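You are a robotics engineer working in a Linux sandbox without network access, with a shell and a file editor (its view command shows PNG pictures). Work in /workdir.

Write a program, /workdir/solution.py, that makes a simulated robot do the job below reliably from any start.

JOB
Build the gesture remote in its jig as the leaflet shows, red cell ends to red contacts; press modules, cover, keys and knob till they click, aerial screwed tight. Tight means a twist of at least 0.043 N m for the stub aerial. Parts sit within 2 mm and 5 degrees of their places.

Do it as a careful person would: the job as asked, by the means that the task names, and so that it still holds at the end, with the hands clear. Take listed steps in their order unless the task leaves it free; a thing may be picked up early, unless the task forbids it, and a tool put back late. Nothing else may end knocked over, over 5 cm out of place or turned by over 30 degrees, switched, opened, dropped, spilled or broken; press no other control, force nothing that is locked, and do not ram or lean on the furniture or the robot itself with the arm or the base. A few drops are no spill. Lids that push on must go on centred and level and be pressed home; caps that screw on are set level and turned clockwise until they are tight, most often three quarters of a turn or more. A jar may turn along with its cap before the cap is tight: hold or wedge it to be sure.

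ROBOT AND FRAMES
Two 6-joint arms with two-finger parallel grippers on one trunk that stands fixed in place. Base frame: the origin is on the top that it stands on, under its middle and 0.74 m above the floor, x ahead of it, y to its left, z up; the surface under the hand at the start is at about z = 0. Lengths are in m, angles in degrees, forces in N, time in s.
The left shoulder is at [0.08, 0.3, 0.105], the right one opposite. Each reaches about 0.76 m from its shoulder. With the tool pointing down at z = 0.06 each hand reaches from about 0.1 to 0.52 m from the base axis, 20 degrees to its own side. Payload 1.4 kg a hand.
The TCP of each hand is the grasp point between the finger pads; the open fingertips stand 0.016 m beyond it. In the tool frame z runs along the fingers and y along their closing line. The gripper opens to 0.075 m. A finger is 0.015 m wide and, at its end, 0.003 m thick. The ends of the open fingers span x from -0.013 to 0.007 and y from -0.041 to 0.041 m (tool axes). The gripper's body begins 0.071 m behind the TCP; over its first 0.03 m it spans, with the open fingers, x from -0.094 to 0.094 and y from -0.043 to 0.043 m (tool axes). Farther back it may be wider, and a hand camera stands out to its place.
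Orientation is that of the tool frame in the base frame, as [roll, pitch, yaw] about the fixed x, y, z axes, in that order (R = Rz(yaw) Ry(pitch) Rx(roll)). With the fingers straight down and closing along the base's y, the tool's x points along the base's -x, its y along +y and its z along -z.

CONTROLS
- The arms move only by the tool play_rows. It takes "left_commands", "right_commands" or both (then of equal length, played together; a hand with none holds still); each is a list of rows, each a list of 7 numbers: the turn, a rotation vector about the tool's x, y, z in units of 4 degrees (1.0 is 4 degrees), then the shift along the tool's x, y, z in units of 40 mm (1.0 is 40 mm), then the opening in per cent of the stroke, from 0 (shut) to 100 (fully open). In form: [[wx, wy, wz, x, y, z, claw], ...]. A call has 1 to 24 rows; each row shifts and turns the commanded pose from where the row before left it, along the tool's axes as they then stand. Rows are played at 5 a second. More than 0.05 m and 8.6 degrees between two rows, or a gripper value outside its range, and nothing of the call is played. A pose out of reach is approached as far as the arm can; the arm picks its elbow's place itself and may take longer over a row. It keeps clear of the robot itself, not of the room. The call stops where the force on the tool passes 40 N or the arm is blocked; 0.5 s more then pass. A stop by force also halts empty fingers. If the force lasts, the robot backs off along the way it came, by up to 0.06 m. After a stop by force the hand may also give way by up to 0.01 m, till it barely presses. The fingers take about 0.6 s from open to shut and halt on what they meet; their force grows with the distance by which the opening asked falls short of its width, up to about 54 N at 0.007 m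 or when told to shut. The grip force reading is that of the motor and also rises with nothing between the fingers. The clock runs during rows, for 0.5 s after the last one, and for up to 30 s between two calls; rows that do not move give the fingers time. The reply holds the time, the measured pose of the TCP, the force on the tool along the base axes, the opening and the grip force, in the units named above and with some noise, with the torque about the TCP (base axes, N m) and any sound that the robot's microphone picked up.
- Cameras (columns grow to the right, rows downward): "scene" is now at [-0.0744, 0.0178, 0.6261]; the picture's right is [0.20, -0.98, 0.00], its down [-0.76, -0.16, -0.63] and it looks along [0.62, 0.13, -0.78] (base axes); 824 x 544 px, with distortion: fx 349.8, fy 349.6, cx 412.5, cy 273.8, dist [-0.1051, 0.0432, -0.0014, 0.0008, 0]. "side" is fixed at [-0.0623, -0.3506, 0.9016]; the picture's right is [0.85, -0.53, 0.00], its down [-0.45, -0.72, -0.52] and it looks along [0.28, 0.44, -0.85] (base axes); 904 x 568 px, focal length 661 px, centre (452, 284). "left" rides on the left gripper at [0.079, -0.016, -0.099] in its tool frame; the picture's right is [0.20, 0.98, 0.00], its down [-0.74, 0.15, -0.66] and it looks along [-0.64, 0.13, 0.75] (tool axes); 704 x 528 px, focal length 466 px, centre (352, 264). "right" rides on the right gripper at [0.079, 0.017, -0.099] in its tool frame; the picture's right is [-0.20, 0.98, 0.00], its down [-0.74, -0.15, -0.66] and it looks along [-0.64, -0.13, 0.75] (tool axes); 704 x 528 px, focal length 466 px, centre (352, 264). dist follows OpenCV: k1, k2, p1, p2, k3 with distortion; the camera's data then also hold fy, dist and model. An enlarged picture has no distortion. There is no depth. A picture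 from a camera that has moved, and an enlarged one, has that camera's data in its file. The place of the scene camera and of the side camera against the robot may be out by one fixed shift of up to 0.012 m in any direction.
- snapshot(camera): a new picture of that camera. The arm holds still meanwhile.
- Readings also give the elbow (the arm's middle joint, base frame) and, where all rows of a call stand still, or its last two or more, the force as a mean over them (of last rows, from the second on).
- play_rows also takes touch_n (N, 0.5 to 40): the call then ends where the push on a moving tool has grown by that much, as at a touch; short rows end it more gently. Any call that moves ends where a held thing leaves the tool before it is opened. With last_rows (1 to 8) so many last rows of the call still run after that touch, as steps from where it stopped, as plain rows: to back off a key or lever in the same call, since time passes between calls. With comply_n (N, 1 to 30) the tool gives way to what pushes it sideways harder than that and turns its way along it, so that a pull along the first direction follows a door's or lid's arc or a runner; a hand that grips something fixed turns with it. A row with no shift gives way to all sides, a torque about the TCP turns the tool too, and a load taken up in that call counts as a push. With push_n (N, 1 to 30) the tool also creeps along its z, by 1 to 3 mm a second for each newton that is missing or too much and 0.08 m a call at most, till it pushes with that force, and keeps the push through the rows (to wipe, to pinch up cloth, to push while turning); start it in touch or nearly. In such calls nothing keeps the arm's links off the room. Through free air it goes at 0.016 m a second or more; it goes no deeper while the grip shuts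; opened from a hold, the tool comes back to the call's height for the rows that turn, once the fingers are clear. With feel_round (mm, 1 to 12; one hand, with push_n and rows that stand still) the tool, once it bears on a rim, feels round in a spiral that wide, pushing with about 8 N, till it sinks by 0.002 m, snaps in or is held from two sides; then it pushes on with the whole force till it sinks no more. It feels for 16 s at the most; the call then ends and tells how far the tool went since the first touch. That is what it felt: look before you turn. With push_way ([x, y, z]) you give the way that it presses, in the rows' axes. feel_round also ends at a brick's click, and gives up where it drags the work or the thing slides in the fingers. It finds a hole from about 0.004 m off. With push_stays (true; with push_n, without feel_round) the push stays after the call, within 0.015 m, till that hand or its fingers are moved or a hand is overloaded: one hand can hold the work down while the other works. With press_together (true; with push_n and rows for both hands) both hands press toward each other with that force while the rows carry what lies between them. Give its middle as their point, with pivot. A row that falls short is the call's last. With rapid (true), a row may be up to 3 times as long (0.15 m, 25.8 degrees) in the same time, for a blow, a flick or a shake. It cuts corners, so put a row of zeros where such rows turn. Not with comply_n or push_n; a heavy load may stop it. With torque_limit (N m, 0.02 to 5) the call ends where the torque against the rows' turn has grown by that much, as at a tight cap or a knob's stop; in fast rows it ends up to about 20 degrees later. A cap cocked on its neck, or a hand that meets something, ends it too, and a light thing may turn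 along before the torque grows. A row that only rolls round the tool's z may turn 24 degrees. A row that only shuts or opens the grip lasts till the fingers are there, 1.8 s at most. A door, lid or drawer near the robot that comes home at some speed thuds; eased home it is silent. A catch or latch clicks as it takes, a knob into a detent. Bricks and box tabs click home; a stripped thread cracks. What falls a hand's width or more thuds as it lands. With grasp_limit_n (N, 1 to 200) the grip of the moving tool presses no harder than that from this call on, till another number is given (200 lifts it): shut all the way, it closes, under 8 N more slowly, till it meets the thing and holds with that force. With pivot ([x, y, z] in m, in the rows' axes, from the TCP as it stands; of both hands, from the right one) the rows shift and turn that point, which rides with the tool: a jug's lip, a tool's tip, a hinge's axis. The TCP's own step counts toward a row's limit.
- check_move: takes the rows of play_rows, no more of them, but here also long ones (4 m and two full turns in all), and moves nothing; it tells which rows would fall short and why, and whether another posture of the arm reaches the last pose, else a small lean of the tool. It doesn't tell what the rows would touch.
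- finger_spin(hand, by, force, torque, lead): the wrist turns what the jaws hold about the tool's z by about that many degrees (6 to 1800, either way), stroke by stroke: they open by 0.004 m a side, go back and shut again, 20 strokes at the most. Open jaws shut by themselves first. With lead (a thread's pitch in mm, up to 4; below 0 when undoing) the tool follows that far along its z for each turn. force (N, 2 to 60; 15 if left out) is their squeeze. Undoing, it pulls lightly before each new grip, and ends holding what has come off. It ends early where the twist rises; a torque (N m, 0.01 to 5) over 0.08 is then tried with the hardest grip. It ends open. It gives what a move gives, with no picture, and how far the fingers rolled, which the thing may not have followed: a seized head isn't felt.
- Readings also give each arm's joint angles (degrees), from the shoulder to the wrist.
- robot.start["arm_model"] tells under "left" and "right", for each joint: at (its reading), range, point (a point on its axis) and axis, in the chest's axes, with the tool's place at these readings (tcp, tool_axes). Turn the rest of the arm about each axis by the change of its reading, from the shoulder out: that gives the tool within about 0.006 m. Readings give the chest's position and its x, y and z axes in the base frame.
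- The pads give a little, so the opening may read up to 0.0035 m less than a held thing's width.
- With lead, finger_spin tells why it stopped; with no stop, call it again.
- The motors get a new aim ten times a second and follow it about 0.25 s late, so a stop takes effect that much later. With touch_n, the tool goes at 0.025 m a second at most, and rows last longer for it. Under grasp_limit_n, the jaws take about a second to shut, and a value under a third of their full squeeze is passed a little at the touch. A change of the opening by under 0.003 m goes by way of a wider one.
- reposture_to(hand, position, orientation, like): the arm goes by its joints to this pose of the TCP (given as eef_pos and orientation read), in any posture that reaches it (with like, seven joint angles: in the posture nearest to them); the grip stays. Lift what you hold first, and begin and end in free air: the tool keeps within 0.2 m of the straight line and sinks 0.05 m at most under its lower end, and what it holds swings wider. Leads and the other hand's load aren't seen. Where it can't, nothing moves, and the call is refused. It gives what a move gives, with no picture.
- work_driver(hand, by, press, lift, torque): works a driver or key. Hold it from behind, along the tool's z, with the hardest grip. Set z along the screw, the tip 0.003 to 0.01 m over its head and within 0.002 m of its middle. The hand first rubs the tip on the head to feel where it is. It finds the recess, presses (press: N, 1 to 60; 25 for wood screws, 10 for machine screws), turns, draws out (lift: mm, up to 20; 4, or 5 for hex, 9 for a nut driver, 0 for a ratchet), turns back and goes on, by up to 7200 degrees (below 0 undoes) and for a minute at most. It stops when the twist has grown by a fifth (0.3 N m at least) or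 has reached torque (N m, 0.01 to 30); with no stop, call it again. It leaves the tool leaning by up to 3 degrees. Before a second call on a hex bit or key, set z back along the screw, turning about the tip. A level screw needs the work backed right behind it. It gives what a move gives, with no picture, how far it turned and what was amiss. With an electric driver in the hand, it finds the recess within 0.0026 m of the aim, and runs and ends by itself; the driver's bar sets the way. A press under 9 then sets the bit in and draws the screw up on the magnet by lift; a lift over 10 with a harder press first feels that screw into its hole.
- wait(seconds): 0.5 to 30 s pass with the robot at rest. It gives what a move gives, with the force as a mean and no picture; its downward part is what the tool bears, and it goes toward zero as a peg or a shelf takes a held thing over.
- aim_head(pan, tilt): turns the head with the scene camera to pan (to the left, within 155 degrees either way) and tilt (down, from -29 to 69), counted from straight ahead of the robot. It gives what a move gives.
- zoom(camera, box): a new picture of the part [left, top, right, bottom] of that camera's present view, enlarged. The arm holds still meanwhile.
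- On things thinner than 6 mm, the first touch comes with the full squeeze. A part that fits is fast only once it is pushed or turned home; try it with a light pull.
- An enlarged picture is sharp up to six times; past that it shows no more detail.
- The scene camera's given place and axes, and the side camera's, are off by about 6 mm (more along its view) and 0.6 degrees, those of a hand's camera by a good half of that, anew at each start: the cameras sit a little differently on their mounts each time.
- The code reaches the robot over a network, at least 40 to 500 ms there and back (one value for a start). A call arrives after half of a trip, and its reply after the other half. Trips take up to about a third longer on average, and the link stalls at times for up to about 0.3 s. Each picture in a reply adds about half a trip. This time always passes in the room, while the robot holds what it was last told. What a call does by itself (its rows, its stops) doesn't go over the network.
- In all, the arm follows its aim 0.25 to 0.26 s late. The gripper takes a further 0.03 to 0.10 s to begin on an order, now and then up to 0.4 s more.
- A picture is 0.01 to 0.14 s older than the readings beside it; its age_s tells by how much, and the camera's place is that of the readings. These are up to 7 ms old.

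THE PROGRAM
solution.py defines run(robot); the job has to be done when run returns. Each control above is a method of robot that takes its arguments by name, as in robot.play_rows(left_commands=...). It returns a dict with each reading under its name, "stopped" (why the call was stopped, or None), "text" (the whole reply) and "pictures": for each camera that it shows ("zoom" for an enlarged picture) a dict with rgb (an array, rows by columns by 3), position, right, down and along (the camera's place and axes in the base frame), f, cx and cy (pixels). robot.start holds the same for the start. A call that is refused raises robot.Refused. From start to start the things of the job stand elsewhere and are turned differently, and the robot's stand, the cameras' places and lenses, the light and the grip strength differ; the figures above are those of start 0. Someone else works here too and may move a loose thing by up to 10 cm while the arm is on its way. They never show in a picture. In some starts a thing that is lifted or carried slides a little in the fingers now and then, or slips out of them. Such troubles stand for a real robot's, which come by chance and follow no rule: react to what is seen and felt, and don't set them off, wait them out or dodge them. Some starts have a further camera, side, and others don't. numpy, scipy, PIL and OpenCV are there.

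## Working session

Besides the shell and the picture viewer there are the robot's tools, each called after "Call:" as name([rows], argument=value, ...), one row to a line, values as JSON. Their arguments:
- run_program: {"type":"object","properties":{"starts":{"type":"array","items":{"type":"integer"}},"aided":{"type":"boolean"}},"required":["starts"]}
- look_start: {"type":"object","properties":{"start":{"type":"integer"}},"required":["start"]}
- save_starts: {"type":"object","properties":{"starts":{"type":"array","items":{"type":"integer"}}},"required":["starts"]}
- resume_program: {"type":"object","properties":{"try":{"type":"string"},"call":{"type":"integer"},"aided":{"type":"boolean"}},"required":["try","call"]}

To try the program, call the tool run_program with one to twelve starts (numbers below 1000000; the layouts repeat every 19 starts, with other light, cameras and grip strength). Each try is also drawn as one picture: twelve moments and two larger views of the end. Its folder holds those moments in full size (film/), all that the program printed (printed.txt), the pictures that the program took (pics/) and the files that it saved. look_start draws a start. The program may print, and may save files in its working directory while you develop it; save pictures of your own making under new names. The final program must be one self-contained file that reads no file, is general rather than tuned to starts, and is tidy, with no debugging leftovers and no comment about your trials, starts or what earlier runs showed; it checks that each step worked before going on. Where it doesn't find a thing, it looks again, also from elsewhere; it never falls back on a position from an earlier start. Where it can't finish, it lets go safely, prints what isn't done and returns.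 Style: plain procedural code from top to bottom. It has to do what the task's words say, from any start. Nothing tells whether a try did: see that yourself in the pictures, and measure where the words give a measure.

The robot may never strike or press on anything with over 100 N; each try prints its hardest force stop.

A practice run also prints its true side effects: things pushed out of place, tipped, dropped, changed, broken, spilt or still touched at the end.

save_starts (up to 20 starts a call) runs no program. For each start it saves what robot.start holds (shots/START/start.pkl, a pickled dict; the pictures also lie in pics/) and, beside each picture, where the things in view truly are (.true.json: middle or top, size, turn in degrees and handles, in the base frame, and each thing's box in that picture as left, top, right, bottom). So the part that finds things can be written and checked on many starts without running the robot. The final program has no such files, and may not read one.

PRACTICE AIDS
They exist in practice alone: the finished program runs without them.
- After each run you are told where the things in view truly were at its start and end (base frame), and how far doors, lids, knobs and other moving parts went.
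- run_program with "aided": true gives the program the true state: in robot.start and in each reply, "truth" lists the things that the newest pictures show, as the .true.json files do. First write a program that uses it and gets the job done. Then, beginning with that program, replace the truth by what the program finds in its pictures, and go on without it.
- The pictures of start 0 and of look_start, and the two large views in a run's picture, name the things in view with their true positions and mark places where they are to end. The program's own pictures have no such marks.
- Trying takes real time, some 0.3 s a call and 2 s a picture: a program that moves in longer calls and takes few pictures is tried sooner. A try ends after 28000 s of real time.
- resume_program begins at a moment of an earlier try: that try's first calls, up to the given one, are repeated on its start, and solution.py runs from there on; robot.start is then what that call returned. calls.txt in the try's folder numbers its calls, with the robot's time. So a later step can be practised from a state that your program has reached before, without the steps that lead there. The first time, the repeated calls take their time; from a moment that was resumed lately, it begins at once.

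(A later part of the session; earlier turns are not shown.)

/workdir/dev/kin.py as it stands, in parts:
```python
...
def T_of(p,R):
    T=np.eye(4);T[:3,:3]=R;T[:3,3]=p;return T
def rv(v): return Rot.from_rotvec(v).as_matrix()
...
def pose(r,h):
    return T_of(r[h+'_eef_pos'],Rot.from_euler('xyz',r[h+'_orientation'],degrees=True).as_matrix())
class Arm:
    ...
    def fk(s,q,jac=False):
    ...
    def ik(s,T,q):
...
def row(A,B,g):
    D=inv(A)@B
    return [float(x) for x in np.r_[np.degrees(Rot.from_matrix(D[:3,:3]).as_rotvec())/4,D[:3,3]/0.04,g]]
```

```bash
cd /workdir
cat > solution.py <<'EOF'
import time, os, sys, pickle
sys.path.insert(0,'/workdir/dev')
from kin import *
import cv2
def tool(p,yaw,pitch=0,roll=0):
    # yaw: direction in which the camera looks (tool -x); pitch>0: fingers point that way
    return T_of(p,rv([0,0,np.radians(yaw)])@rv([0,-np.radians(pitch),0])@rv([np.radians(roll),0,0])@np.diag([-1,1,-1.]))
def run(robot):
    H=['left','right']; A={h:Arm(robot.start,h) for h in H}; C={}; Q={}; G={h:100 for h in H}; log=[]; st={'r':robot.start}
    for h in H:
        C[h]=tool([0.36,0.3 if h=='left' else -0.3,0.14],0); Q[h]=A[h].ik(C[h],A[h].at)
        robot.reposture_to(hand=h,position=list(C[h][:3,3]),orientation=[180,0,180])
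    def goq(h,q):
        if (q<A[h].rng[:,0]).any() or (q>A[h].rng[:,1]).any() : print('range',h,np.degrees(q).round()); return False
        n=1
        while True:
            Ts=[C[h]]+[A[h].fk(Q[h]+(q-Q[h])*k/n) for k in range(1,n+1)]
            rows=[row(a,b,G[h]) for a,b in zip(Ts,Ts[1:])]
            if max(np.linalg.norm(r[:3]) for r in rows)<2 and max(np.linalg.norm(r[3:6]) for r in rows)<1: break
            n+=1
        rows+=[[0]*6+[G[h]]]*3
        for i in range(0,len(rows),24): r=robot.play_rows(**{h+'_commands':rows[i:i+24]})
        C[h]=Ts[-1];Q[h]=q; st['r']=r
        e=np.linalg.norm(pose(r,h)[:3,3]-C[h][:3,3])
        if r['stopped'] or e>0.008: print(h,e,r['stopped'],[k for k in r if 'reach' in k])
        return True
    def go(h,T):
        q=A[h].ik(T,A[h].at)
        if np.abs(A[h].fk(q)-T).max()>1e-4: print('noik',h,T[:3,3]); return False
        return goq(h,q)
    def keep(tag,cam,r):
        p=dict(r['pictures'].get('zoom') or r['pictures'][cam]); p['rgb']=cv2.imencode('.png',p['rgb'])[1]
        log.append(dict(tag=tag,cam=cam,pic=p,r={k:v for k,v in st['r'].items() if k not in('pictures',)},Q=dict(Q),truth=r.get('truth'))); return p
    def snap(tag,cam): return keep(tag,cam,robot.snapshot(camera=cam))
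    def zoom(tag,cam,P,k):
        p=V[cam]; d=np.array(P)-p['position']; x,y=d@p['right']/(d@p['along']),d@p['down']/(d@p['along'])
        if 'dist' in p: s=1+p['dist'][0]*(x*x+y*y)+p['dist'][1]*(x*x+y*y)**2; x*=s;y*=s
        u,v=p['cx']+p['f']*x,p['cy']+p['f']*y; h,w={'scene':(544,824),'side':(568,904)}.get(cam,(528,704))
        u=np.clip(u,w/k/2,w-w/k/2); v=np.clip(v,h/k/2,h-h/k/2)
        keep(tag,cam,robot.zoom(camera=cam,box=[int(u-w/k/2),int(v-h/k/2),int(u+w/k/2),int(v+h/k/2)]))
    V=dict(robot.start['pictures']); truth=robot.start['truth']
    b=[t for t in truth if t['name']=='main board'][0]['centre']; jy=b[1]-0.215
    if abs(b[0]-0.315)<0.01: jy=0.01
    jx=0.35 if b[0]>0.42 or b[0]<0.33 else 0.30
    for cam in ('scene','side'):
        zoom('tray',cam,[jx,jy,0.03],6 if cam=='scene' else 5)
        zoom('aerial',cam,[jx-0.06,jy+0.33,0.05],6)
        for t in truth:
            if t['name'] in ('main board','remote cover') or 'module' in t['name'] or t['tilt']>20: zoom(t['name'],cam,t['centre'],6 if t['size'][0]<0.1 else 5)
    # fingers
    for g in (100,20,0):
        for h in H:
            G[h]=g; goq(h,Q[h]); snap(f'fingers{g}',h)
    for h in H: G[h]=100
    rng=np.random.default_rng(0)
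    for h,s in (('left',1),('right',-1)):
        home=Q[h].copy(); base=np.array([0.06,0.3*s])
        if np.hypot(jx-0.06,jy-0.3*s)<0.5:
          for yaw,pitch,roll,dx,dy,z in [(0,0,0,0,0,.11),(0,-15,0,-.03,0,.13),(0,15,0,-.04,0,.10),(-45,0,0,0,0,.1),(-90,0,0,0,0,.1),(-135,5,0,0,0,.1),(45,0,0,0,0,.1),(0,0,15,0,0,.1),(0,0,-15,0,0,.1),(-45,30,0,0,0,.1),(0,0,0,-.06,0.04,.11),(0,0,0,0,0,.11)]:
            if go(h,tool([jx+dx,jy+s*(0.03+dy),z],yaw*s,pitch,roll*s)): snap('tray',h)
        for t in truth:
            c=np.array(t['centre']); d=c[:2]-base; r=np.linalg.norm(d)
            if s*c[1]<0 or r<0.17 or r>0.5: continue
            big=t['size'][0]>0.1
            if big or 'module' in t['name'] or t['tilt']>60 or t['name'] in('buzzer','speed knob','red key cap'):
                az=np.degrees(np.arctan2(d[1],d[0]))
                for dyaw in ((-70,0,70) if big else (-50,40)):
                    T=tool([0,0,0],az+dyaw,15 if r>0.42 else 0)
                    T[:3,3]=c+[0,0,0.075]+T[:3,0]*(0.0 if not big else 0.01)
                    if go(h,T):
                        V[h]=snap(t['name'],h)
                        if not big: zoom(t['name']+' z',h,c,3)
        # show the hand to the scene camera
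        for yaw,pitch in ((0,0),(-90,0),(-90,70),(-45,45)):
            if go(h,tool([0.27,0.05*s,0.13],yaw*s,pitch)):
                zoom('hand','scene',(C[h]@[0,0,-0.04,1])[:3],3.5);zoom('hand','side',(C[h]@[0,0,-0.04,1])[:3],4)
        goq(h,home)
    pickle.dump(dict(log=log,start={k:v for k,v in robot.start.items() if k!='pictures'}),open('log.pkl','wb'))
EOF
```

```text
(no output)
```

Call:
run_program(starts=[2,3,7,8], aided=true)

```text
start 2: the program ran to its end; ended at 195 s after 152 calls; force stops 0; side effects: none; picture: runs/004_start2/film.png
truly, at the start (base frame, m): red-tipped cell middle [0.268, 0.392, 0.007], turned 56.0 degrees; red-tipped cell middle [0.145, -0.095, 0.007], turned -40.0 degrees; red-tipped cell middle [0.221, 0.062, 0.025], turned -23.0 degrees; main board middle [0.44, 0.225, 0.043], turned -90.0 degrees; tilt module middle [0.444, 0.067, 0.024], turned 38.0 degrees; screen module middle [0.334, -0.279, 0.025], turned -19.0 degrees; radio module middle [0.273, -0.365, 0.007], turned 86.0 degrees; buzzer middle [0.452, 0.126, 0.025], turned 87.0 degrees; remote cover middle [0.458, -0.241, 0.036], turned 98.0 degrees; blue key cap middle [0.496, -0.037, 0.024], turned 69.0 degrees; purple key cap middle [0.345, -0.377, 0.006], turned -144.0 degrees; yellow key cap middle [0.374, -0.099, 0.024], turned 125.0 degrees; green key cap middle [0.234, -0.186, 0.024], turned -158.0 degrees; red key cap middle [0.358, -0.182, 0.024], turned 149.0 degrees; white key cap middle [0.159, -0.143, 0.006], turned 19.0 degrees; speed knob middle [0.347, 0.372, 0.008], turned 171.0 degrees
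truly, at the end (base frame, m): red-tipped cell middle [0.268, 0.392, 0.007], turned 56.0 degrees; red-tipped cell middle [0.145, -0.095, 0.007], turned -40.0 degrees; red-tipped cell middle [0.221, 0.062, 0.025], turned -23.0 degrees; main board middle [0.44, 0.225, 0.043], turned -90.0 degrees; tilt module middle [0.444, 0.067, 0.024], turned 38.0 degrees; screen module middle [0.334, -0.279, 0.025], turned -19.0 degrees; radio module middle [0.273, -0.365, 0.007], turned 86.0 degrees; buzzer middle [0.452, 0.126, 0.025], turned 87.0 degrees; remote cover middle [0.458, -0.241, 0.036], turned 98.0 degrees; blue key cap middle [0.496, -0.037, 0.024], turned 69.0 degrees; purple key cap middle [0.345, -0.377, 0.006], turned -144.0 degrees; yellow key cap middle [0.374, -0.099, 0.024], turned 125.0 degrees; green key cap middle [0.234, -0.186, 0.024], turned -158.0 degrees; red key cap middle [0.358, -0.182, 0.024], turned 149.0 degrees; white key cap middle [0.159, -0.143, 0.006], turned 19.0 degrees; speed knob middle [0.347, 0.372, 0.008], turned 171.0 degrees
range left [ 37.  44.  48. 101.  81.  36.]
range left [ 42.  48.  43.  99. 101.  43.]
range right [ 39.  49.  38. 105.  81.  38.]
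range right [ 44.  56.  28. 106. 101.  45.]

start 3: the program ran to its end; ended at 168 s after 147 calls; force stops 0; side effects: none; picture: runs/004_start3/film.png
truly, at the start (base frame, m): red-tipped cell middle [0.101, 0.109, 0.007], turned -17.0 degrees; red-tipped cell middle [0.146, 0.047, 0.021], turned 8.0 degrees; red-tipped cell middle [0.17, 0.137, 0.025], turned -160.0 degrees; main board middle [0.39, 0.275, 0.043], turned -90.0 degrees; tilt module middle [0.4, -0.03, 0.024], turned -174.0 degrees; screen module middle [0.205, 0.05, 0.025], turned -89.0 degrees; radio module middle [0.136, -0.13, 0.009], turned -53.0 degrees; buzzer middle [0.226, 0.43, 0.008], turned 28.0 degrees; remote cover middle [0.358, -0.22, 0.036], turned 86.0 degrees; blue key cap middle [0.188, -0.038, 0.024], turned 0.0 degrees; purple key cap middle [0.386, 0.05, 0.024], turned 79.0 degrees; yellow key cap middle [0.155, -0.303, 0.006], turned 137.0 degrees; green key cap middle [0.138, -0.087, 0.008], turned -66.0 degrees; red key cap middle [0.193, -0.313, 0.006], turned 171.0 degrees; white key cap middle [0.09, -0.094, 0.006], turned 35.0 degrees; speed knob middle [0.188, 0.382, 0.026], turned -47.0 degrees
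truly, at the end (base frame, m): red-tipped cell middle [0.101, 0.109, 0.007], turned -17.0 degrees; red-tipped cell middle [0.146, 0.047, 0.021], turned 8.0 degrees; red-tipped cell middle [0.17, 0.137, 0.025], turned -160.0 degrees; main board middle [0.39, 0.275, 0.043], turned -90.0 degrees; tilt module middle [0.4, -0.03, 0.024], turned -174.0 degrees; screen module middle [0.205, 0.05, 0.025], turned -89.0 degrees; radio module middle [0.136, -0.13, 0.009], turned -53.0 degrees; buzzer middle [0.226, 0.43, 0.008], turned 28.0 degrees; remote cover middle [0.358, -0.22, 0.036], turned 86.0 degrees; blue key cap middle [0.188, -0.038, 0.024], turned 0.0 degrees; purple key cap middle [0.386, 0.05, 0.024], turned 79.0 degrees; yellow key cap middle [0.155, -0.303, 0.006], turned 137.0 degrees; green key cap middle [0.138, -0.087, 0.008], turned -66.0 degrees; red key cap middle [0.193, -0.313, 0.006], turned 171.0 degrees; white key cap middle [0.09, -0.094, 0.006], turned 35.0 degrees; speed knob middle [0.188, 0.382, 0.026], turned -47.0 degrees
range left [35. 24. 79. 90. 81. 34.]
range right [ 48.  47.  42. 102.  79.  47.]
noik right [0.3  0.03 0.1 ]

start 7: the program ran to its end; ended at 202 s after 148 calls; force stops 0; side effects: none; picture: runs/004_start7/film.png
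truly, at the start (base frame, m): red-tipped cell middle [0.146, 0.222, 0.007], turned 165.0 degrees; red-tipped cell middle [0.142, -0.095, 0.007], turned 157.0 degrees; red-tipped cell middle [0.337, 0.341, 0.025], turned 59.0 degrees; main board middle [0.44, 0.275, 0.043], turned -90.0 degrees; tilt module middle [0.227, 0.207, 0.024], turned 45.0 degrees; screen module middle [0.182, 0.016, 0.009], turned -69.0 degrees; radio module middle [0.268, -0.226, 0.025], turned -2.0 degrees; buzzer middle [0.246, 0.108, 0.025], turned 175.0 degrees; remote cover middle [0.426, -0.14, 0.036], turned -107.0 degrees; blue key cap middle [0.357, -0.286, 0.008], turned -180.0 degrees; purple key cap middle [0.143, -0.135, 0.006], turned -87.0 degrees; yellow key cap middle [0.18, -0.13, 0.006], turned 157.0 degrees; green key cap middle [0.393, -0.275, 0.024], turned 171.0 degrees; red key cap middle [0.19, -0.224, 0.006], turned -96.0 degrees; white key cap middle [0.31, -0.261, 0.024], turned 35.0 degrees; speed knob middle [0.369, 0.418, 0.012], turned 3.0 degrees
truly, at the end (base frame, m): red-tipped cell middle [0.146, 0.222, 0.007], turned 165.0 degrees; red-tipped cell middle [0.142, -0.095, 0.007], turned 157.0 degrees; red-tipped cell middle [0.337, 0.341, 0.025], turned 59.0 degrees; main board middle [0.44, 0.275, 0.043], turned -90.0 degrees; tilt module middle [0.256, 0.202, 0.024], turned 24.0 degrees; screen module middle [0.182, 0.016, 0.009], turned -69.0 degrees; radio module middle [0.268, -0.226, 0.025], turned -2.0 degrees; buzzer middle [0.246, 0.108, 0.025], turned 175.0 degrees; remote cover middle [0.426, -0.14, 0.036], turned -107.0 degrees; blue key cap middle [0.357, -0.286, 0.008], turned -180.0 degrees; purple key cap middle [0.143, -0.135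, 0.006], turned -87.0 degrees; yellow key cap middle [0.18, -0.13, 0.006], turned 157.0 degrees; green key cap middle [0.393, -0.275, 0.024], turned 171.0 degrees; red key cap middle [0.19, -0.224, 0.006], turned -96.0 degrees; white key cap middle [0.31, -0.261, 0.024], turned 35.0 degrees; speed knob middle [0.369, 0.418, 0.012], turned 3.0 degrees
range left [31. 35. 62. 96. 82. 30.]
range left [ 37.  37.  63.  90. 102.  38.]
range right [45. 54. 28. 97. 90. 45.]
noik right [0.32 0.03 0.13]
noik right [0.35 0.03 0.1 ]
range right [ 52.  54.  31.  95.  90. -38.]
noik right [0.35 0.03 0.1 ]
range right [45. 54. 28. 97. 90. 45.]

start 8: the program ran to its end; ended at 201 s after 132 calls; force stops 0; side effects: none; picture: runs/004_start8/film.png
truly, at the start (base frame, m): red-tipped cell middle [0.241, 0.341, 0.025], turned 178.0 degrees; red-tipped cell middle [0.161, -0.096, 0.007], turned 165.0 degrees; red-tipped cell middle [0.376, -0.134, 0.025], turned -70.0 degrees; main board middle [0.44, 0.225, 0.043], turned -90.0 degrees; tilt module middle [0.505, 0.08, 0.024], turned -69.0 degrees; screen module middle [0.438, -0.036, 0.025], turned 97.0 degrees; radio module middle [0.204, -0.368, 0.007], turned 111.0 degrees; buzzer middle [0.358, 0.329, 0.025], turned 82.0 degrees; remote cover middle [0.402, -0.342, 0.034], turned 131.0 degrees; blue key cap middle [0.242, -0.034, 0.024], turned 19.0 degrees; purple key cap middle [0.224, -0.173, 0.024], turned -25.0 degrees; yellow key cap middle [0.487, -0.218, 0.024], turned 105.0 degrees; green key cap middle [0.285, -0.343, 0.006], turned 148.0 degrees; red key cap middle [0.485, -0.142, 0.024], turned 123.0 degrees; white key cap middle [0.176, -0.06, 0.006], turned -168.0 degrees;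 speed knob middle [0.369, 0.294, 0.026], turned -81.0 degrees
truly, at the end (base frame, m): red-tipped cell middle [0.241, 0.341, 0.025], turned 178.0 degrees; red-tipped cell middle [0.161, -0.096, 0.007], turned 165.0 degrees; red-tipped cell middle [0.376, -0.134, 0.025], turned -70.0 degrees; main board middle [0.44, 0.225, 0.043], turned -90.0 degrees; tilt module middle [0.505, 0.08, 0.024], turned -69.0 degrees; screen module middle [0.438, -0.036, 0.025], turned 97.0 degrees; radio module middle [0.204, -0.368, 0.007], turned 111.0 degrees; buzzer middle [0.358, 0.329, 0.025], turned 82.0 degrees; remote cover middle [0.402, -0.342, 0.034], turned 131.0 degrees; blue key cap middle [0.242, -0.034, 0.024], turned 19.0 degrees; purple key cap middle [0.224, -0.173, 0.024], turned -25.0 degrees; yellow key cap middle [0.487, -0.218, 0.024], turned 105.0 degrees; green key cap middle [0.285, -0.343, 0.006], turned 148.0 degrees; red key cap middle [0.485, -0.142, 0.024], turned 123.0 degrees; white key cap middle [0.176, -0.06, 0.006], turned -168.0 degrees; speed knob middle [0.369, 0.294, 0.026], turned -81.0 degrees
range left [ 37.  44.  48. 101.  81.  36.]
range left [ 42.  48.  43.  99. 101.  43.]
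noik left [0.505 0.08  0.099]
noik left [0.505 0.08  0.099]
range right [ 39.  49.  38. 105.  81.  38.]
range right [ 44.  56.  28. 106. 101.  45.]
```

```bash
cd /workdir; cat > dev/mont.py <<'EOF'
import cv2, numpy as np, pickle
def dec(p):
    return cv2.imdecode(p['rgb'],1) if p['rgb'].ndim<3 else p['rgb']
def mont(ims,fn='/tmp/a.png',cols=3,w=500,labels=None,gain=1.0):
    h=max(int(im.shape[0]*w/im.shape[1]) for im in ims)
    rows=(len(ims)+cols-1)//cols
    W=np.zeros((rows*h,cols*w,3),np.uint8)
    for i,im in enumerate(ims):
        im=cv2.resize(im,(w,int(im.shape[0]*w/im.shape[1])),interpolation=cv2.INTER_AREA if w<im.shape[1] else cv2.INTER_CUBIC)
        if gain!=1: im=(255*(im/255.)**gain).astype(np.uint8)
        im=np.ascontiguousarray(im)
        if labels: cv2.putText(im,str(labels[i]),(3,14),0,0.45,(255,255,0),1)
        W[(i//cols)*h:(i//cols)*h+im.shape[0],(i%cols)*w:(i%cols+1)*w]=im
    cv2.imwrite(fn,W[...,::-1])
def load(s,run='004'):
    return pickle.load(open(f'/workdir/runs/{run}_start{s}/log.pkl','rb'))
EOF
cd dev; python3 -c "
from mont import *
for s in (2,3,7,8):
    L=load(s)['log']; print(s,' '.join(f\"{i}:{l['tag'].replace(' module','').replace(' key cap','').replace('remote ','').replace('main ','').replace('speed ','').replace('red-tipped ','').replace(' ','_')}/{l['cam'][:2]}\" for i,l in enumerate(L)))
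L=load(8)['log']
I=[l for l in L if l['tag']=='hand'][:8]+[l for l in L if l['tag'].startswith('fingers') and l['cam']=='left']
mont([dec(l['pic']) for l in I],gain=0.7,cols=3,w=520)
"
```

```text
2 0:tray/sc 1:aerial/sc 2:cell/sc 3:board/sc 4:tilt/sc 5:screen/sc 6:radio/sc 7:cover/sc 8:tray/si 9:aerial/si 10:cell/si 11:board/si 12:tilt/si 13:screen/si 14:radio/si 15:cover/si 16:fingers100/le 17:fingers100/ri 18:fingers20/le 19:fingers20/ri 20:fingers0/le 21:fingers0/ri 22:tray/le 23:tray/le 24:tray/le 25:tray/le 26:tray/le 27:tray/le 28:tray/le 29:tray/le 30:tray/le 31:tray/le 32:board/le 33:board/le 34:board/le 35:tilt/le 36:tilt_z/le 37:tilt/le 38:tilt_z/le 39:buzzer/le 40:buzzer_z/le 41:buzzer/le 42:buzzer_z/le 43:knob/le 44:knob_z/le 45:knob/le 46:knob_z/le 47:hand/sc 48:hand/si 49:hand/sc 50:hand/si 51:hand/sc 52:hand/si 53:hand/sc 54:hand/si 55:tray/ri 56:tray/ri 57:tray/ri 58:tray/ri 59:tray/ri 60:tray/ri 61:tray/ri 62:tray/ri 63:tray/ri 64:tray/ri 65:cell/ri 66:cell_z/ri 67:cell/ri 68:cell_z/ri 69:screen/ri 70:screen_z/ri 71:screen/ri 72:screen_z/ri 73:radio/ri 74:radio_z/ri 75:radio/ri 76:radio_z/ri 77:cover/ri 78:cover/ri 79:cover/ri 80:red/ri 81:red_z/ri 82:red/ri 83:red_z/ri 84:hand/sc 85:hand/si 86:hand/sc 87:hand/si 88:hand/sc 89:hand/si 90:hand/sc 91:hand/si
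3 0:tray/sc 1:aerial/sc 2:cell/sc 3:board/sc 4:tilt/sc 5:screen/sc 6:radio/sc 7:buzzer/sc 8:cover/sc 9:green/sc 10:tray/si 11:aerial/si 12:cell/si 13:board/si 14:tilt/si 15:screen/si 16:radio/si 17:buzzer/si 18:cover/si 19:green/si 20:fingers100/le 21:fingers100/ri 22:fingers20/le 23:fingers20/ri 24:fingers0/le 25:fingers0/ri 26:tray/le 27:tray/le 28:tray/le 29:tray/le 30:tray/le 31:tray/le 32:tray/le 33:tray/le 34:tray/le 35:tray/le 36:tray/le 37:board/le 38:board/le 39:board/le 40:screen/le 41:screen_z/le 42:screen/le 43:screen_z/le 44:buzzer/le 45:buzzer_z/le 46:buzzer/le 47:buzzer_z/le 48:hand/sc 49:hand/si 50:hand/sc 51:hand/si 52:hand/sc 53:hand/si 54:hand/sc 55:hand/si 56:tray/ri 57:tray/ri 58:tray/ri 59:tray/ri 60:tray/ri 61:tray/ri 62:tray/ri 63:tray/ri 64:tray/ri 65:tray/ri 66:tilt/ri 67:tilt_z/ri 68:tilt/ri 69:tilt_z/ri 70:radio/ri 71:radio_z/ri 72:radio/ri 73:radio_z/ri 74:cover/ri 75:cover/ri 76:cover/ri 77:green/ri 78:green_z/ri 79:green/ri 80:green_z/ri 81:hand/sc 82:hand/si 83:hand/sc 84:hand/si 85:hand/sc 86:hand/si 87:hand/sc 88:hand/si
7 0:tray/sc 1:aerial/sc 2:board/sc 3:tilt/sc 4:screen/sc 5:radio/sc 6:cover/sc 7:blue/sc 8:yellow/sc 9:knob/sc 10:tray/si 11:aerial/si 12:board/si 13:tilt/si 14:screen/si 15:radio/si 16:cover/si 17:blue/si 18:yellow/si 19:knob/si 20:fingers100/le 21:fingers100/ri 22:fingers20/le 23:fingers20/ri 24:fingers0/le 25:fingers0/ri 26:tray/le 27:tray/le 28:tray/le 29:tray/le 30:tray/le 31:tray/le 32:tray/le 33:tray/le 34:tray/le 35:tray/le 36:board/le 37:board/le 38:board/le 39:tilt/le 40:tilt_z/le 41:tilt/le 42:tilt_z/le 43:screen/le 44:screen_z/le 45:screen/le 46:screen_z/le 47:buzzer/le 48:buzzer_z/le 49:buzzer/le 50:buzzer_z/le 51:knob/le 52:knob_z/le 53:knob/le 54:knob_z/le 55:hand/sc 56:hand/si 57:hand/sc 58:hand/si 59:hand/sc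 60:hand/si 61:hand/sc 62:hand/si 63:tray/ri 64:tray/ri 65:tray/ri 66:tray/ri 67:tray/ri 68:tray/ri 69:radio/ri 70:radio_z/ri 71:radio/ri 72:radio_z/ri 73:cover/ri 74:cover/ri 75:cover/ri 76:blue/ri 77:blue_z/ri 78:blue/ri 79:blue_z/ri 80:yellow/ri 81:yellow_z/ri 82:yellow/ri 83:yellow_z/ri 84:hand/sc 85:hand/si 86:hand/sc 87:hand/si 88:hand/sc 89:hand/si 90:hand/sc 91:hand/si
8 0:tray/sc 1:aerial/sc 2:board/sc 3:tilt/sc 4:screen/sc 5:radio/sc 6:cover/sc 7:tray/si 8:aerial/si 9:board/si 10:tilt/si 11:screen/si 12:radio/si 13:cover/si 14:fingers100/le 15:fingers100/ri 16:fingers20/le 17:fingers20/ri 18:fingers0/le 19:fingers0/ri 20:tray/le 21:tray/le 22:tray/le 23:tray/le 24:tray/le 25:tray/le 26:tray/le 27:tray/le 28:tray/le 29:tray/le 30:board/le 31:board/le 32:board/le 33:buzzer/le 34:buzzer_z/le 35:buzzer/le 36:buzzer_z/le 37:knob/le 38:knob_z/le 39:knob/le 40:knob_z/le 41:hand/sc 42:hand/si 43:hand/sc 44:hand/si 45:hand/sc 46:hand/si 47:hand/sc 48:hand/si 49:tray/ri 50:tray/ri 51:tray/ri 52:tray/ri 53:tray/ri 54:tray/ri 55:tray/ri 56:tray/ri 57:tray/ri 58:tray/ri 59:screen/ri 60:screen_z/ri 61:screen/ri 62:screen_z/ri 63:cover/ri 64:cover/ri 65:cover/ri 66:red/ri 67:red_z/ri 68:red/ri 69:red_z/ri 70:hand/sc 71:hand/si 72:hand/sc 73:hand/si 74:hand/sc 75:hand/si 76:hand/sc 77:hand/si
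```

View /tmp/a.png

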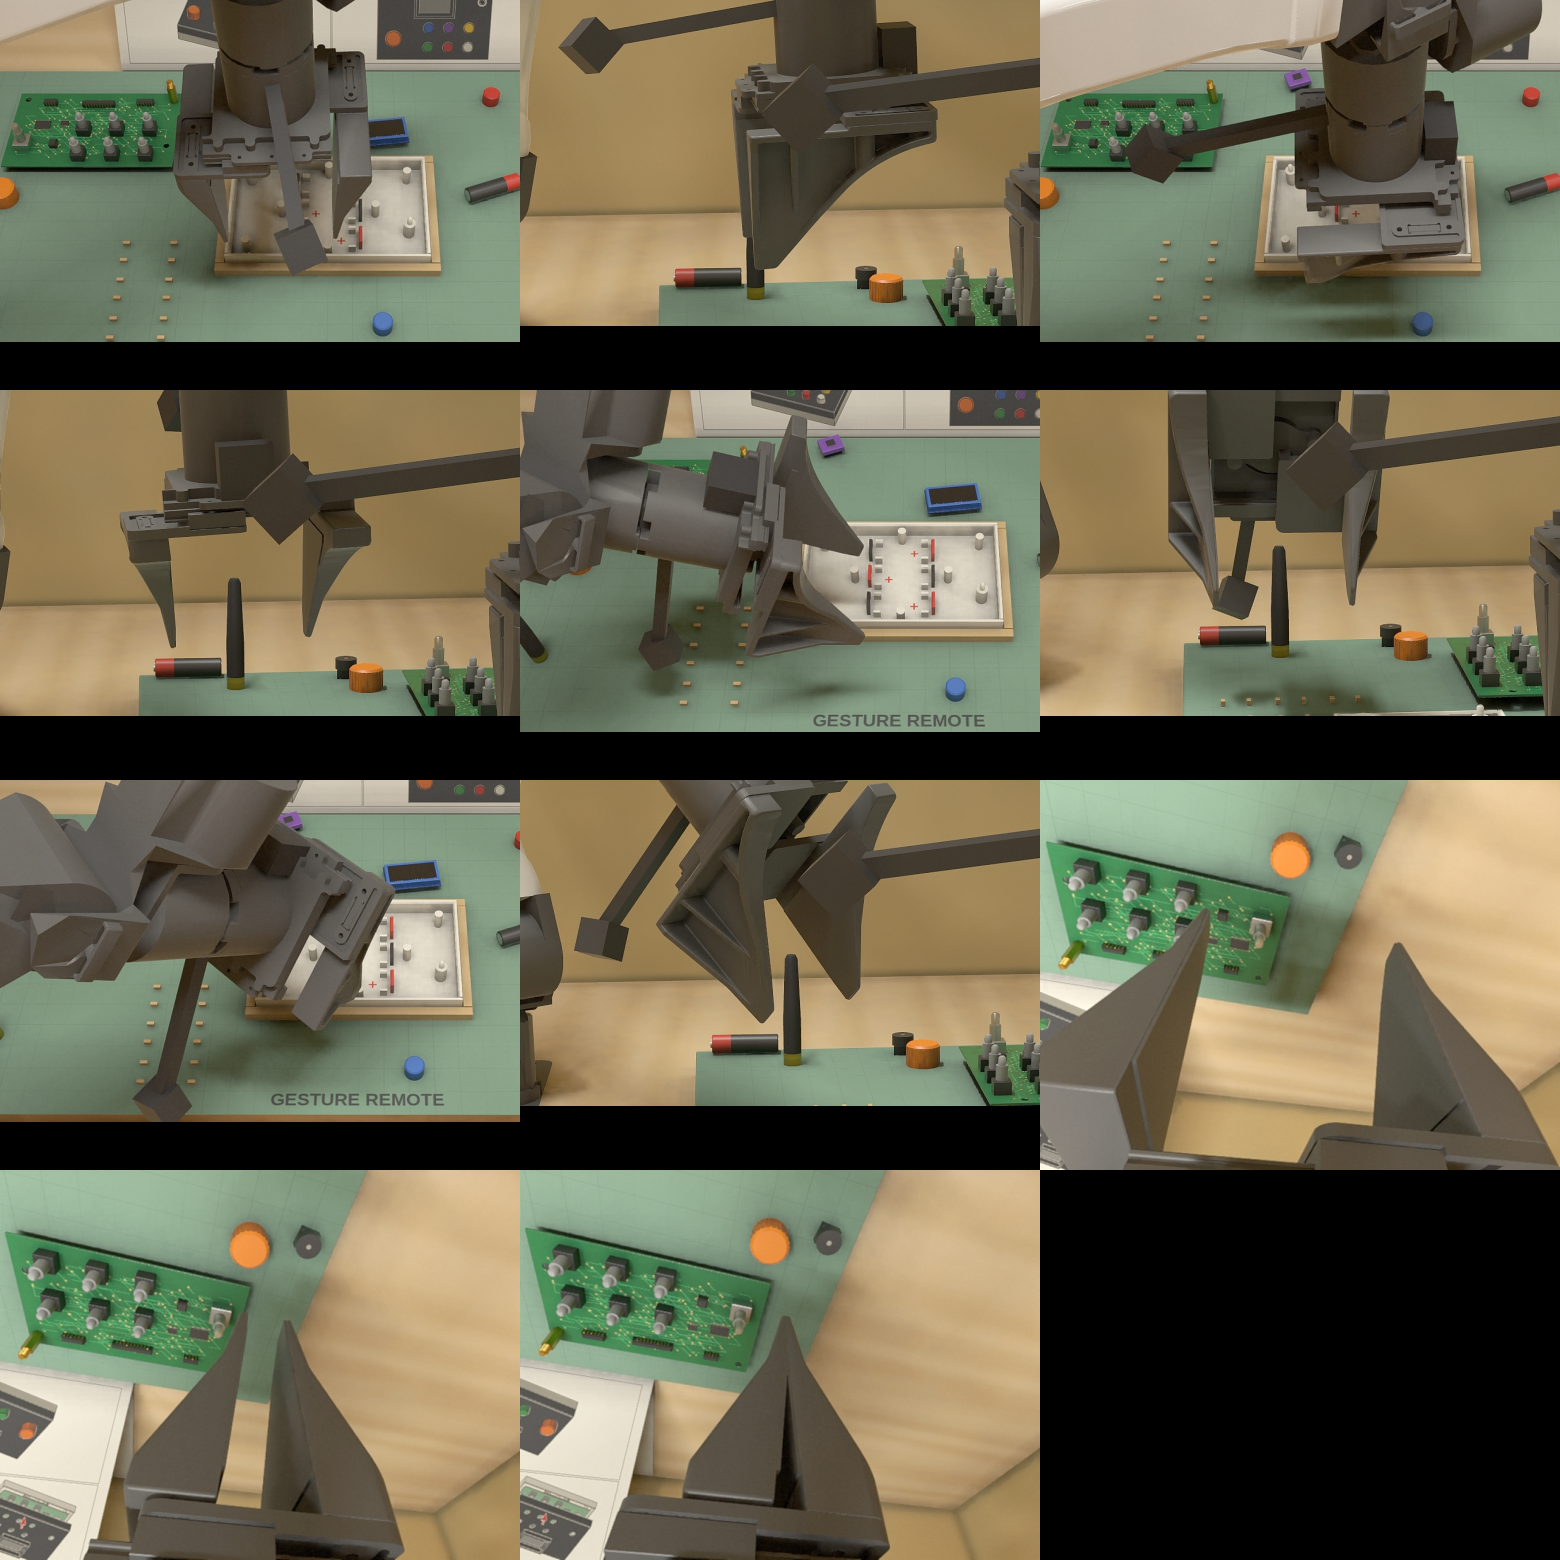

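```bash
cd /workdir/dev; python3 -c "
from mont import *
D={s:load(s)['log'] for s in (2,3,7,8)}
I=[(2,74),(2,76),(3,71),(3,73),(7,70),(7,72),(2,36),(2,38),(7,40),(7,44),(7,46),(2,70),(3,45),(3,47),(2,40),(7,52),(7,54),(2,44),(7,81),(7,77),(3,78),(3,80),(2,81),(2,66)]
mont([dec(D[s][i]['pic']) for s,i in I],gain=0.7,cols=4,w=400,labels=I)
"
```

```text
(no output)
```

View /tmp/a.png

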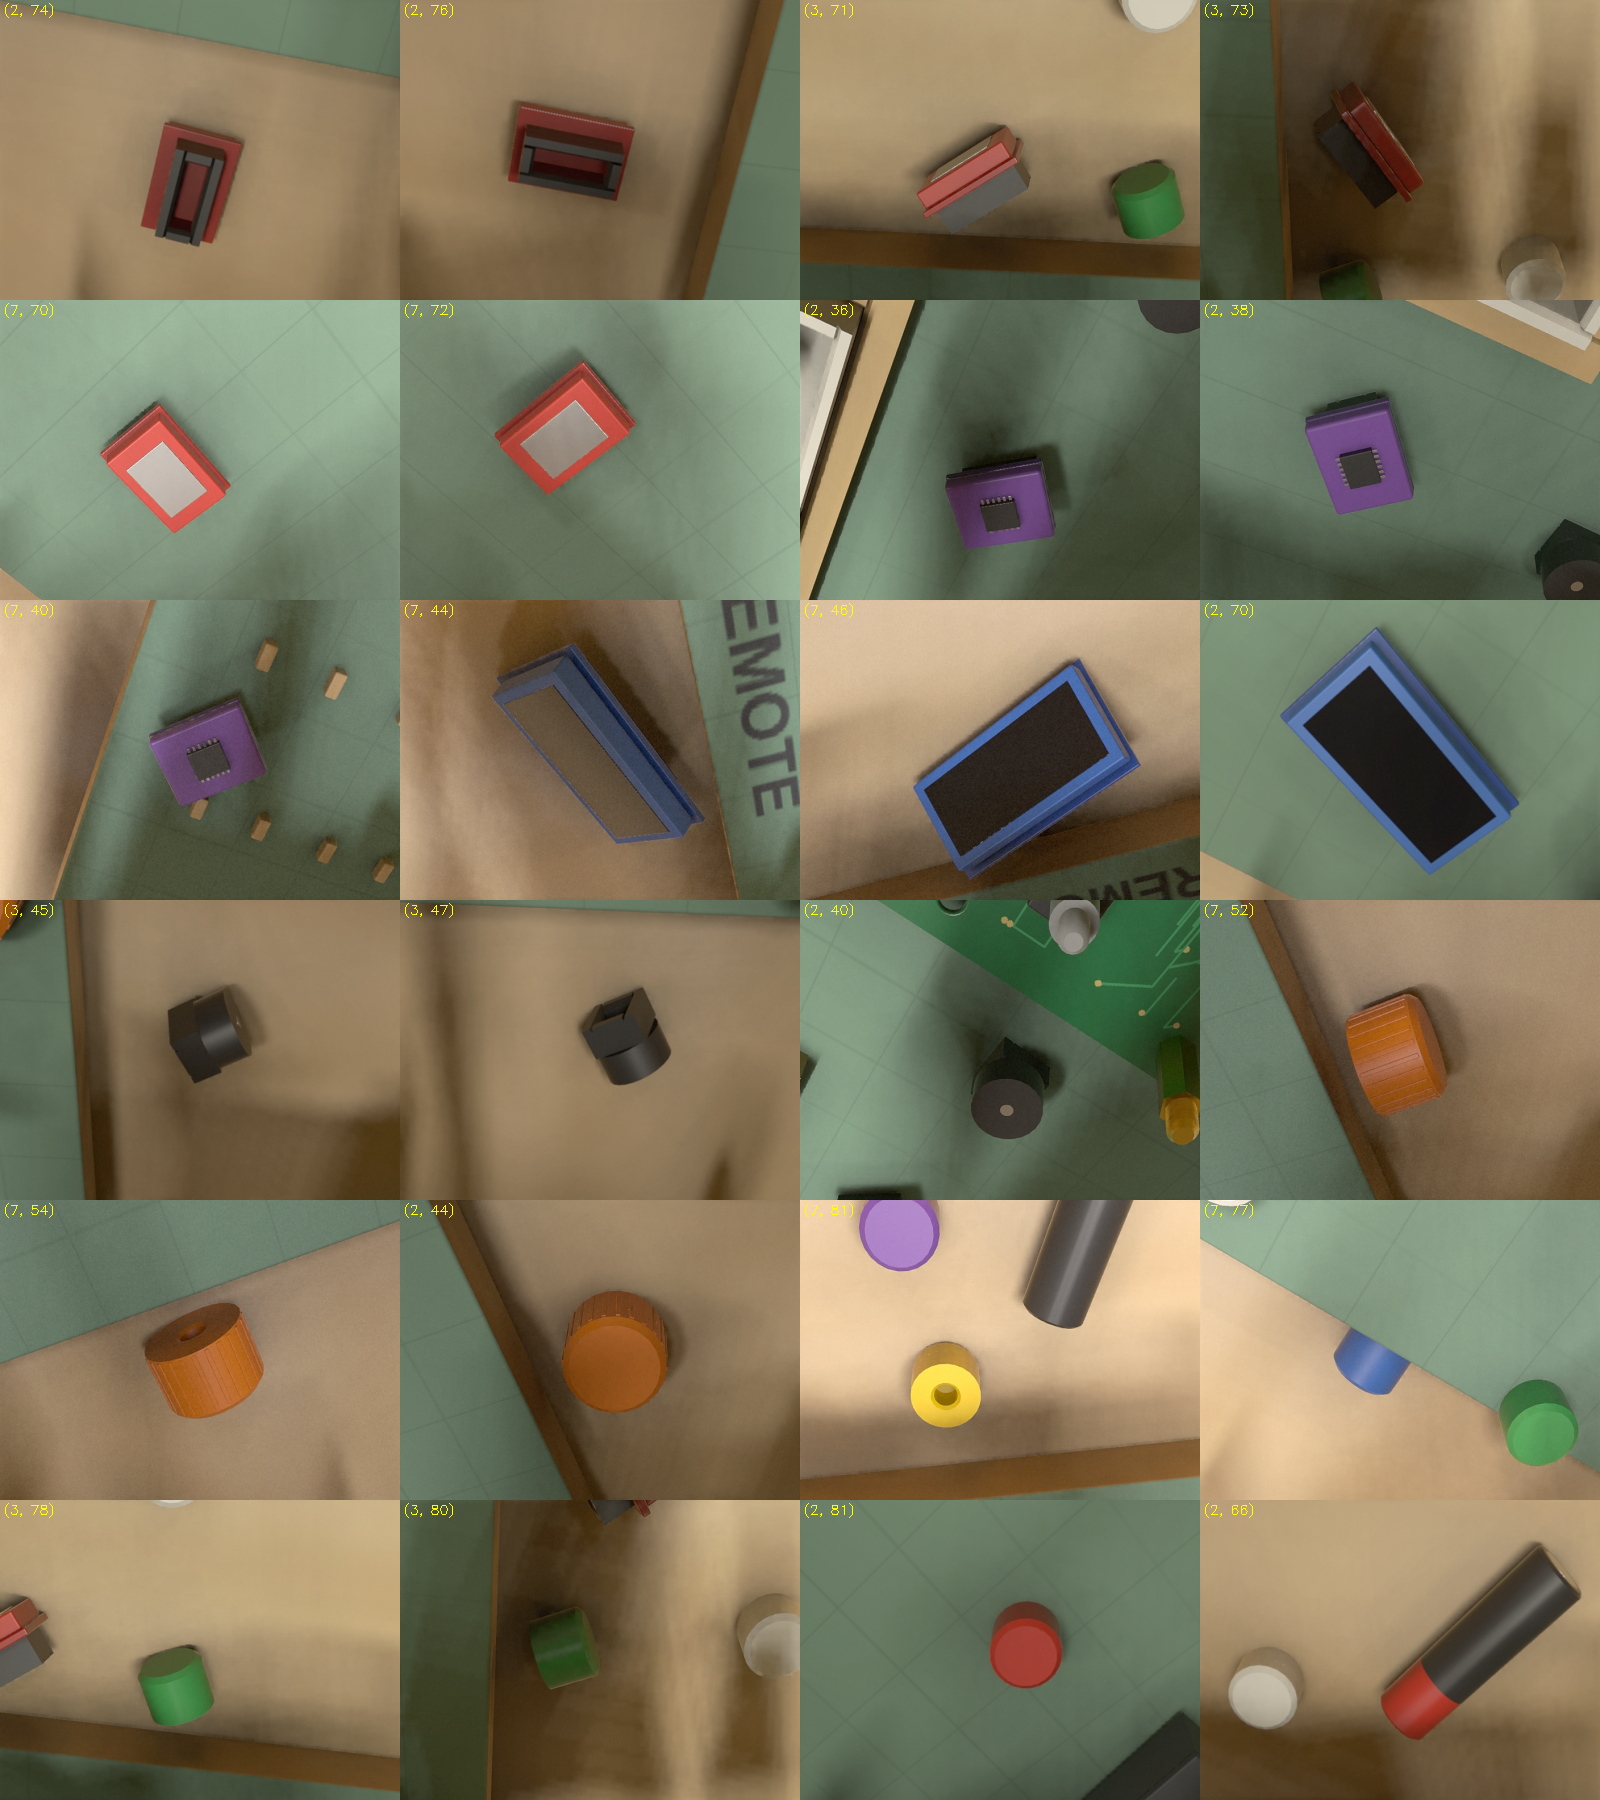

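```bash
cd /workdir/dev; python3 -c "
from mont import *
D={s:load(s)['log'] for s in (2,3,7,8)}
I=[(7,6),(8,13),(7,74),(3,75),(8,7),(8,9),(2,22),(2,26),(2,33),(8,8),(3,11),(8,64)]
mont([dec(D[s][i]['pic']) for s,i in I],gain=0.7,cols=3,w=620,labels=I)
"
```

```text
(no output)
```

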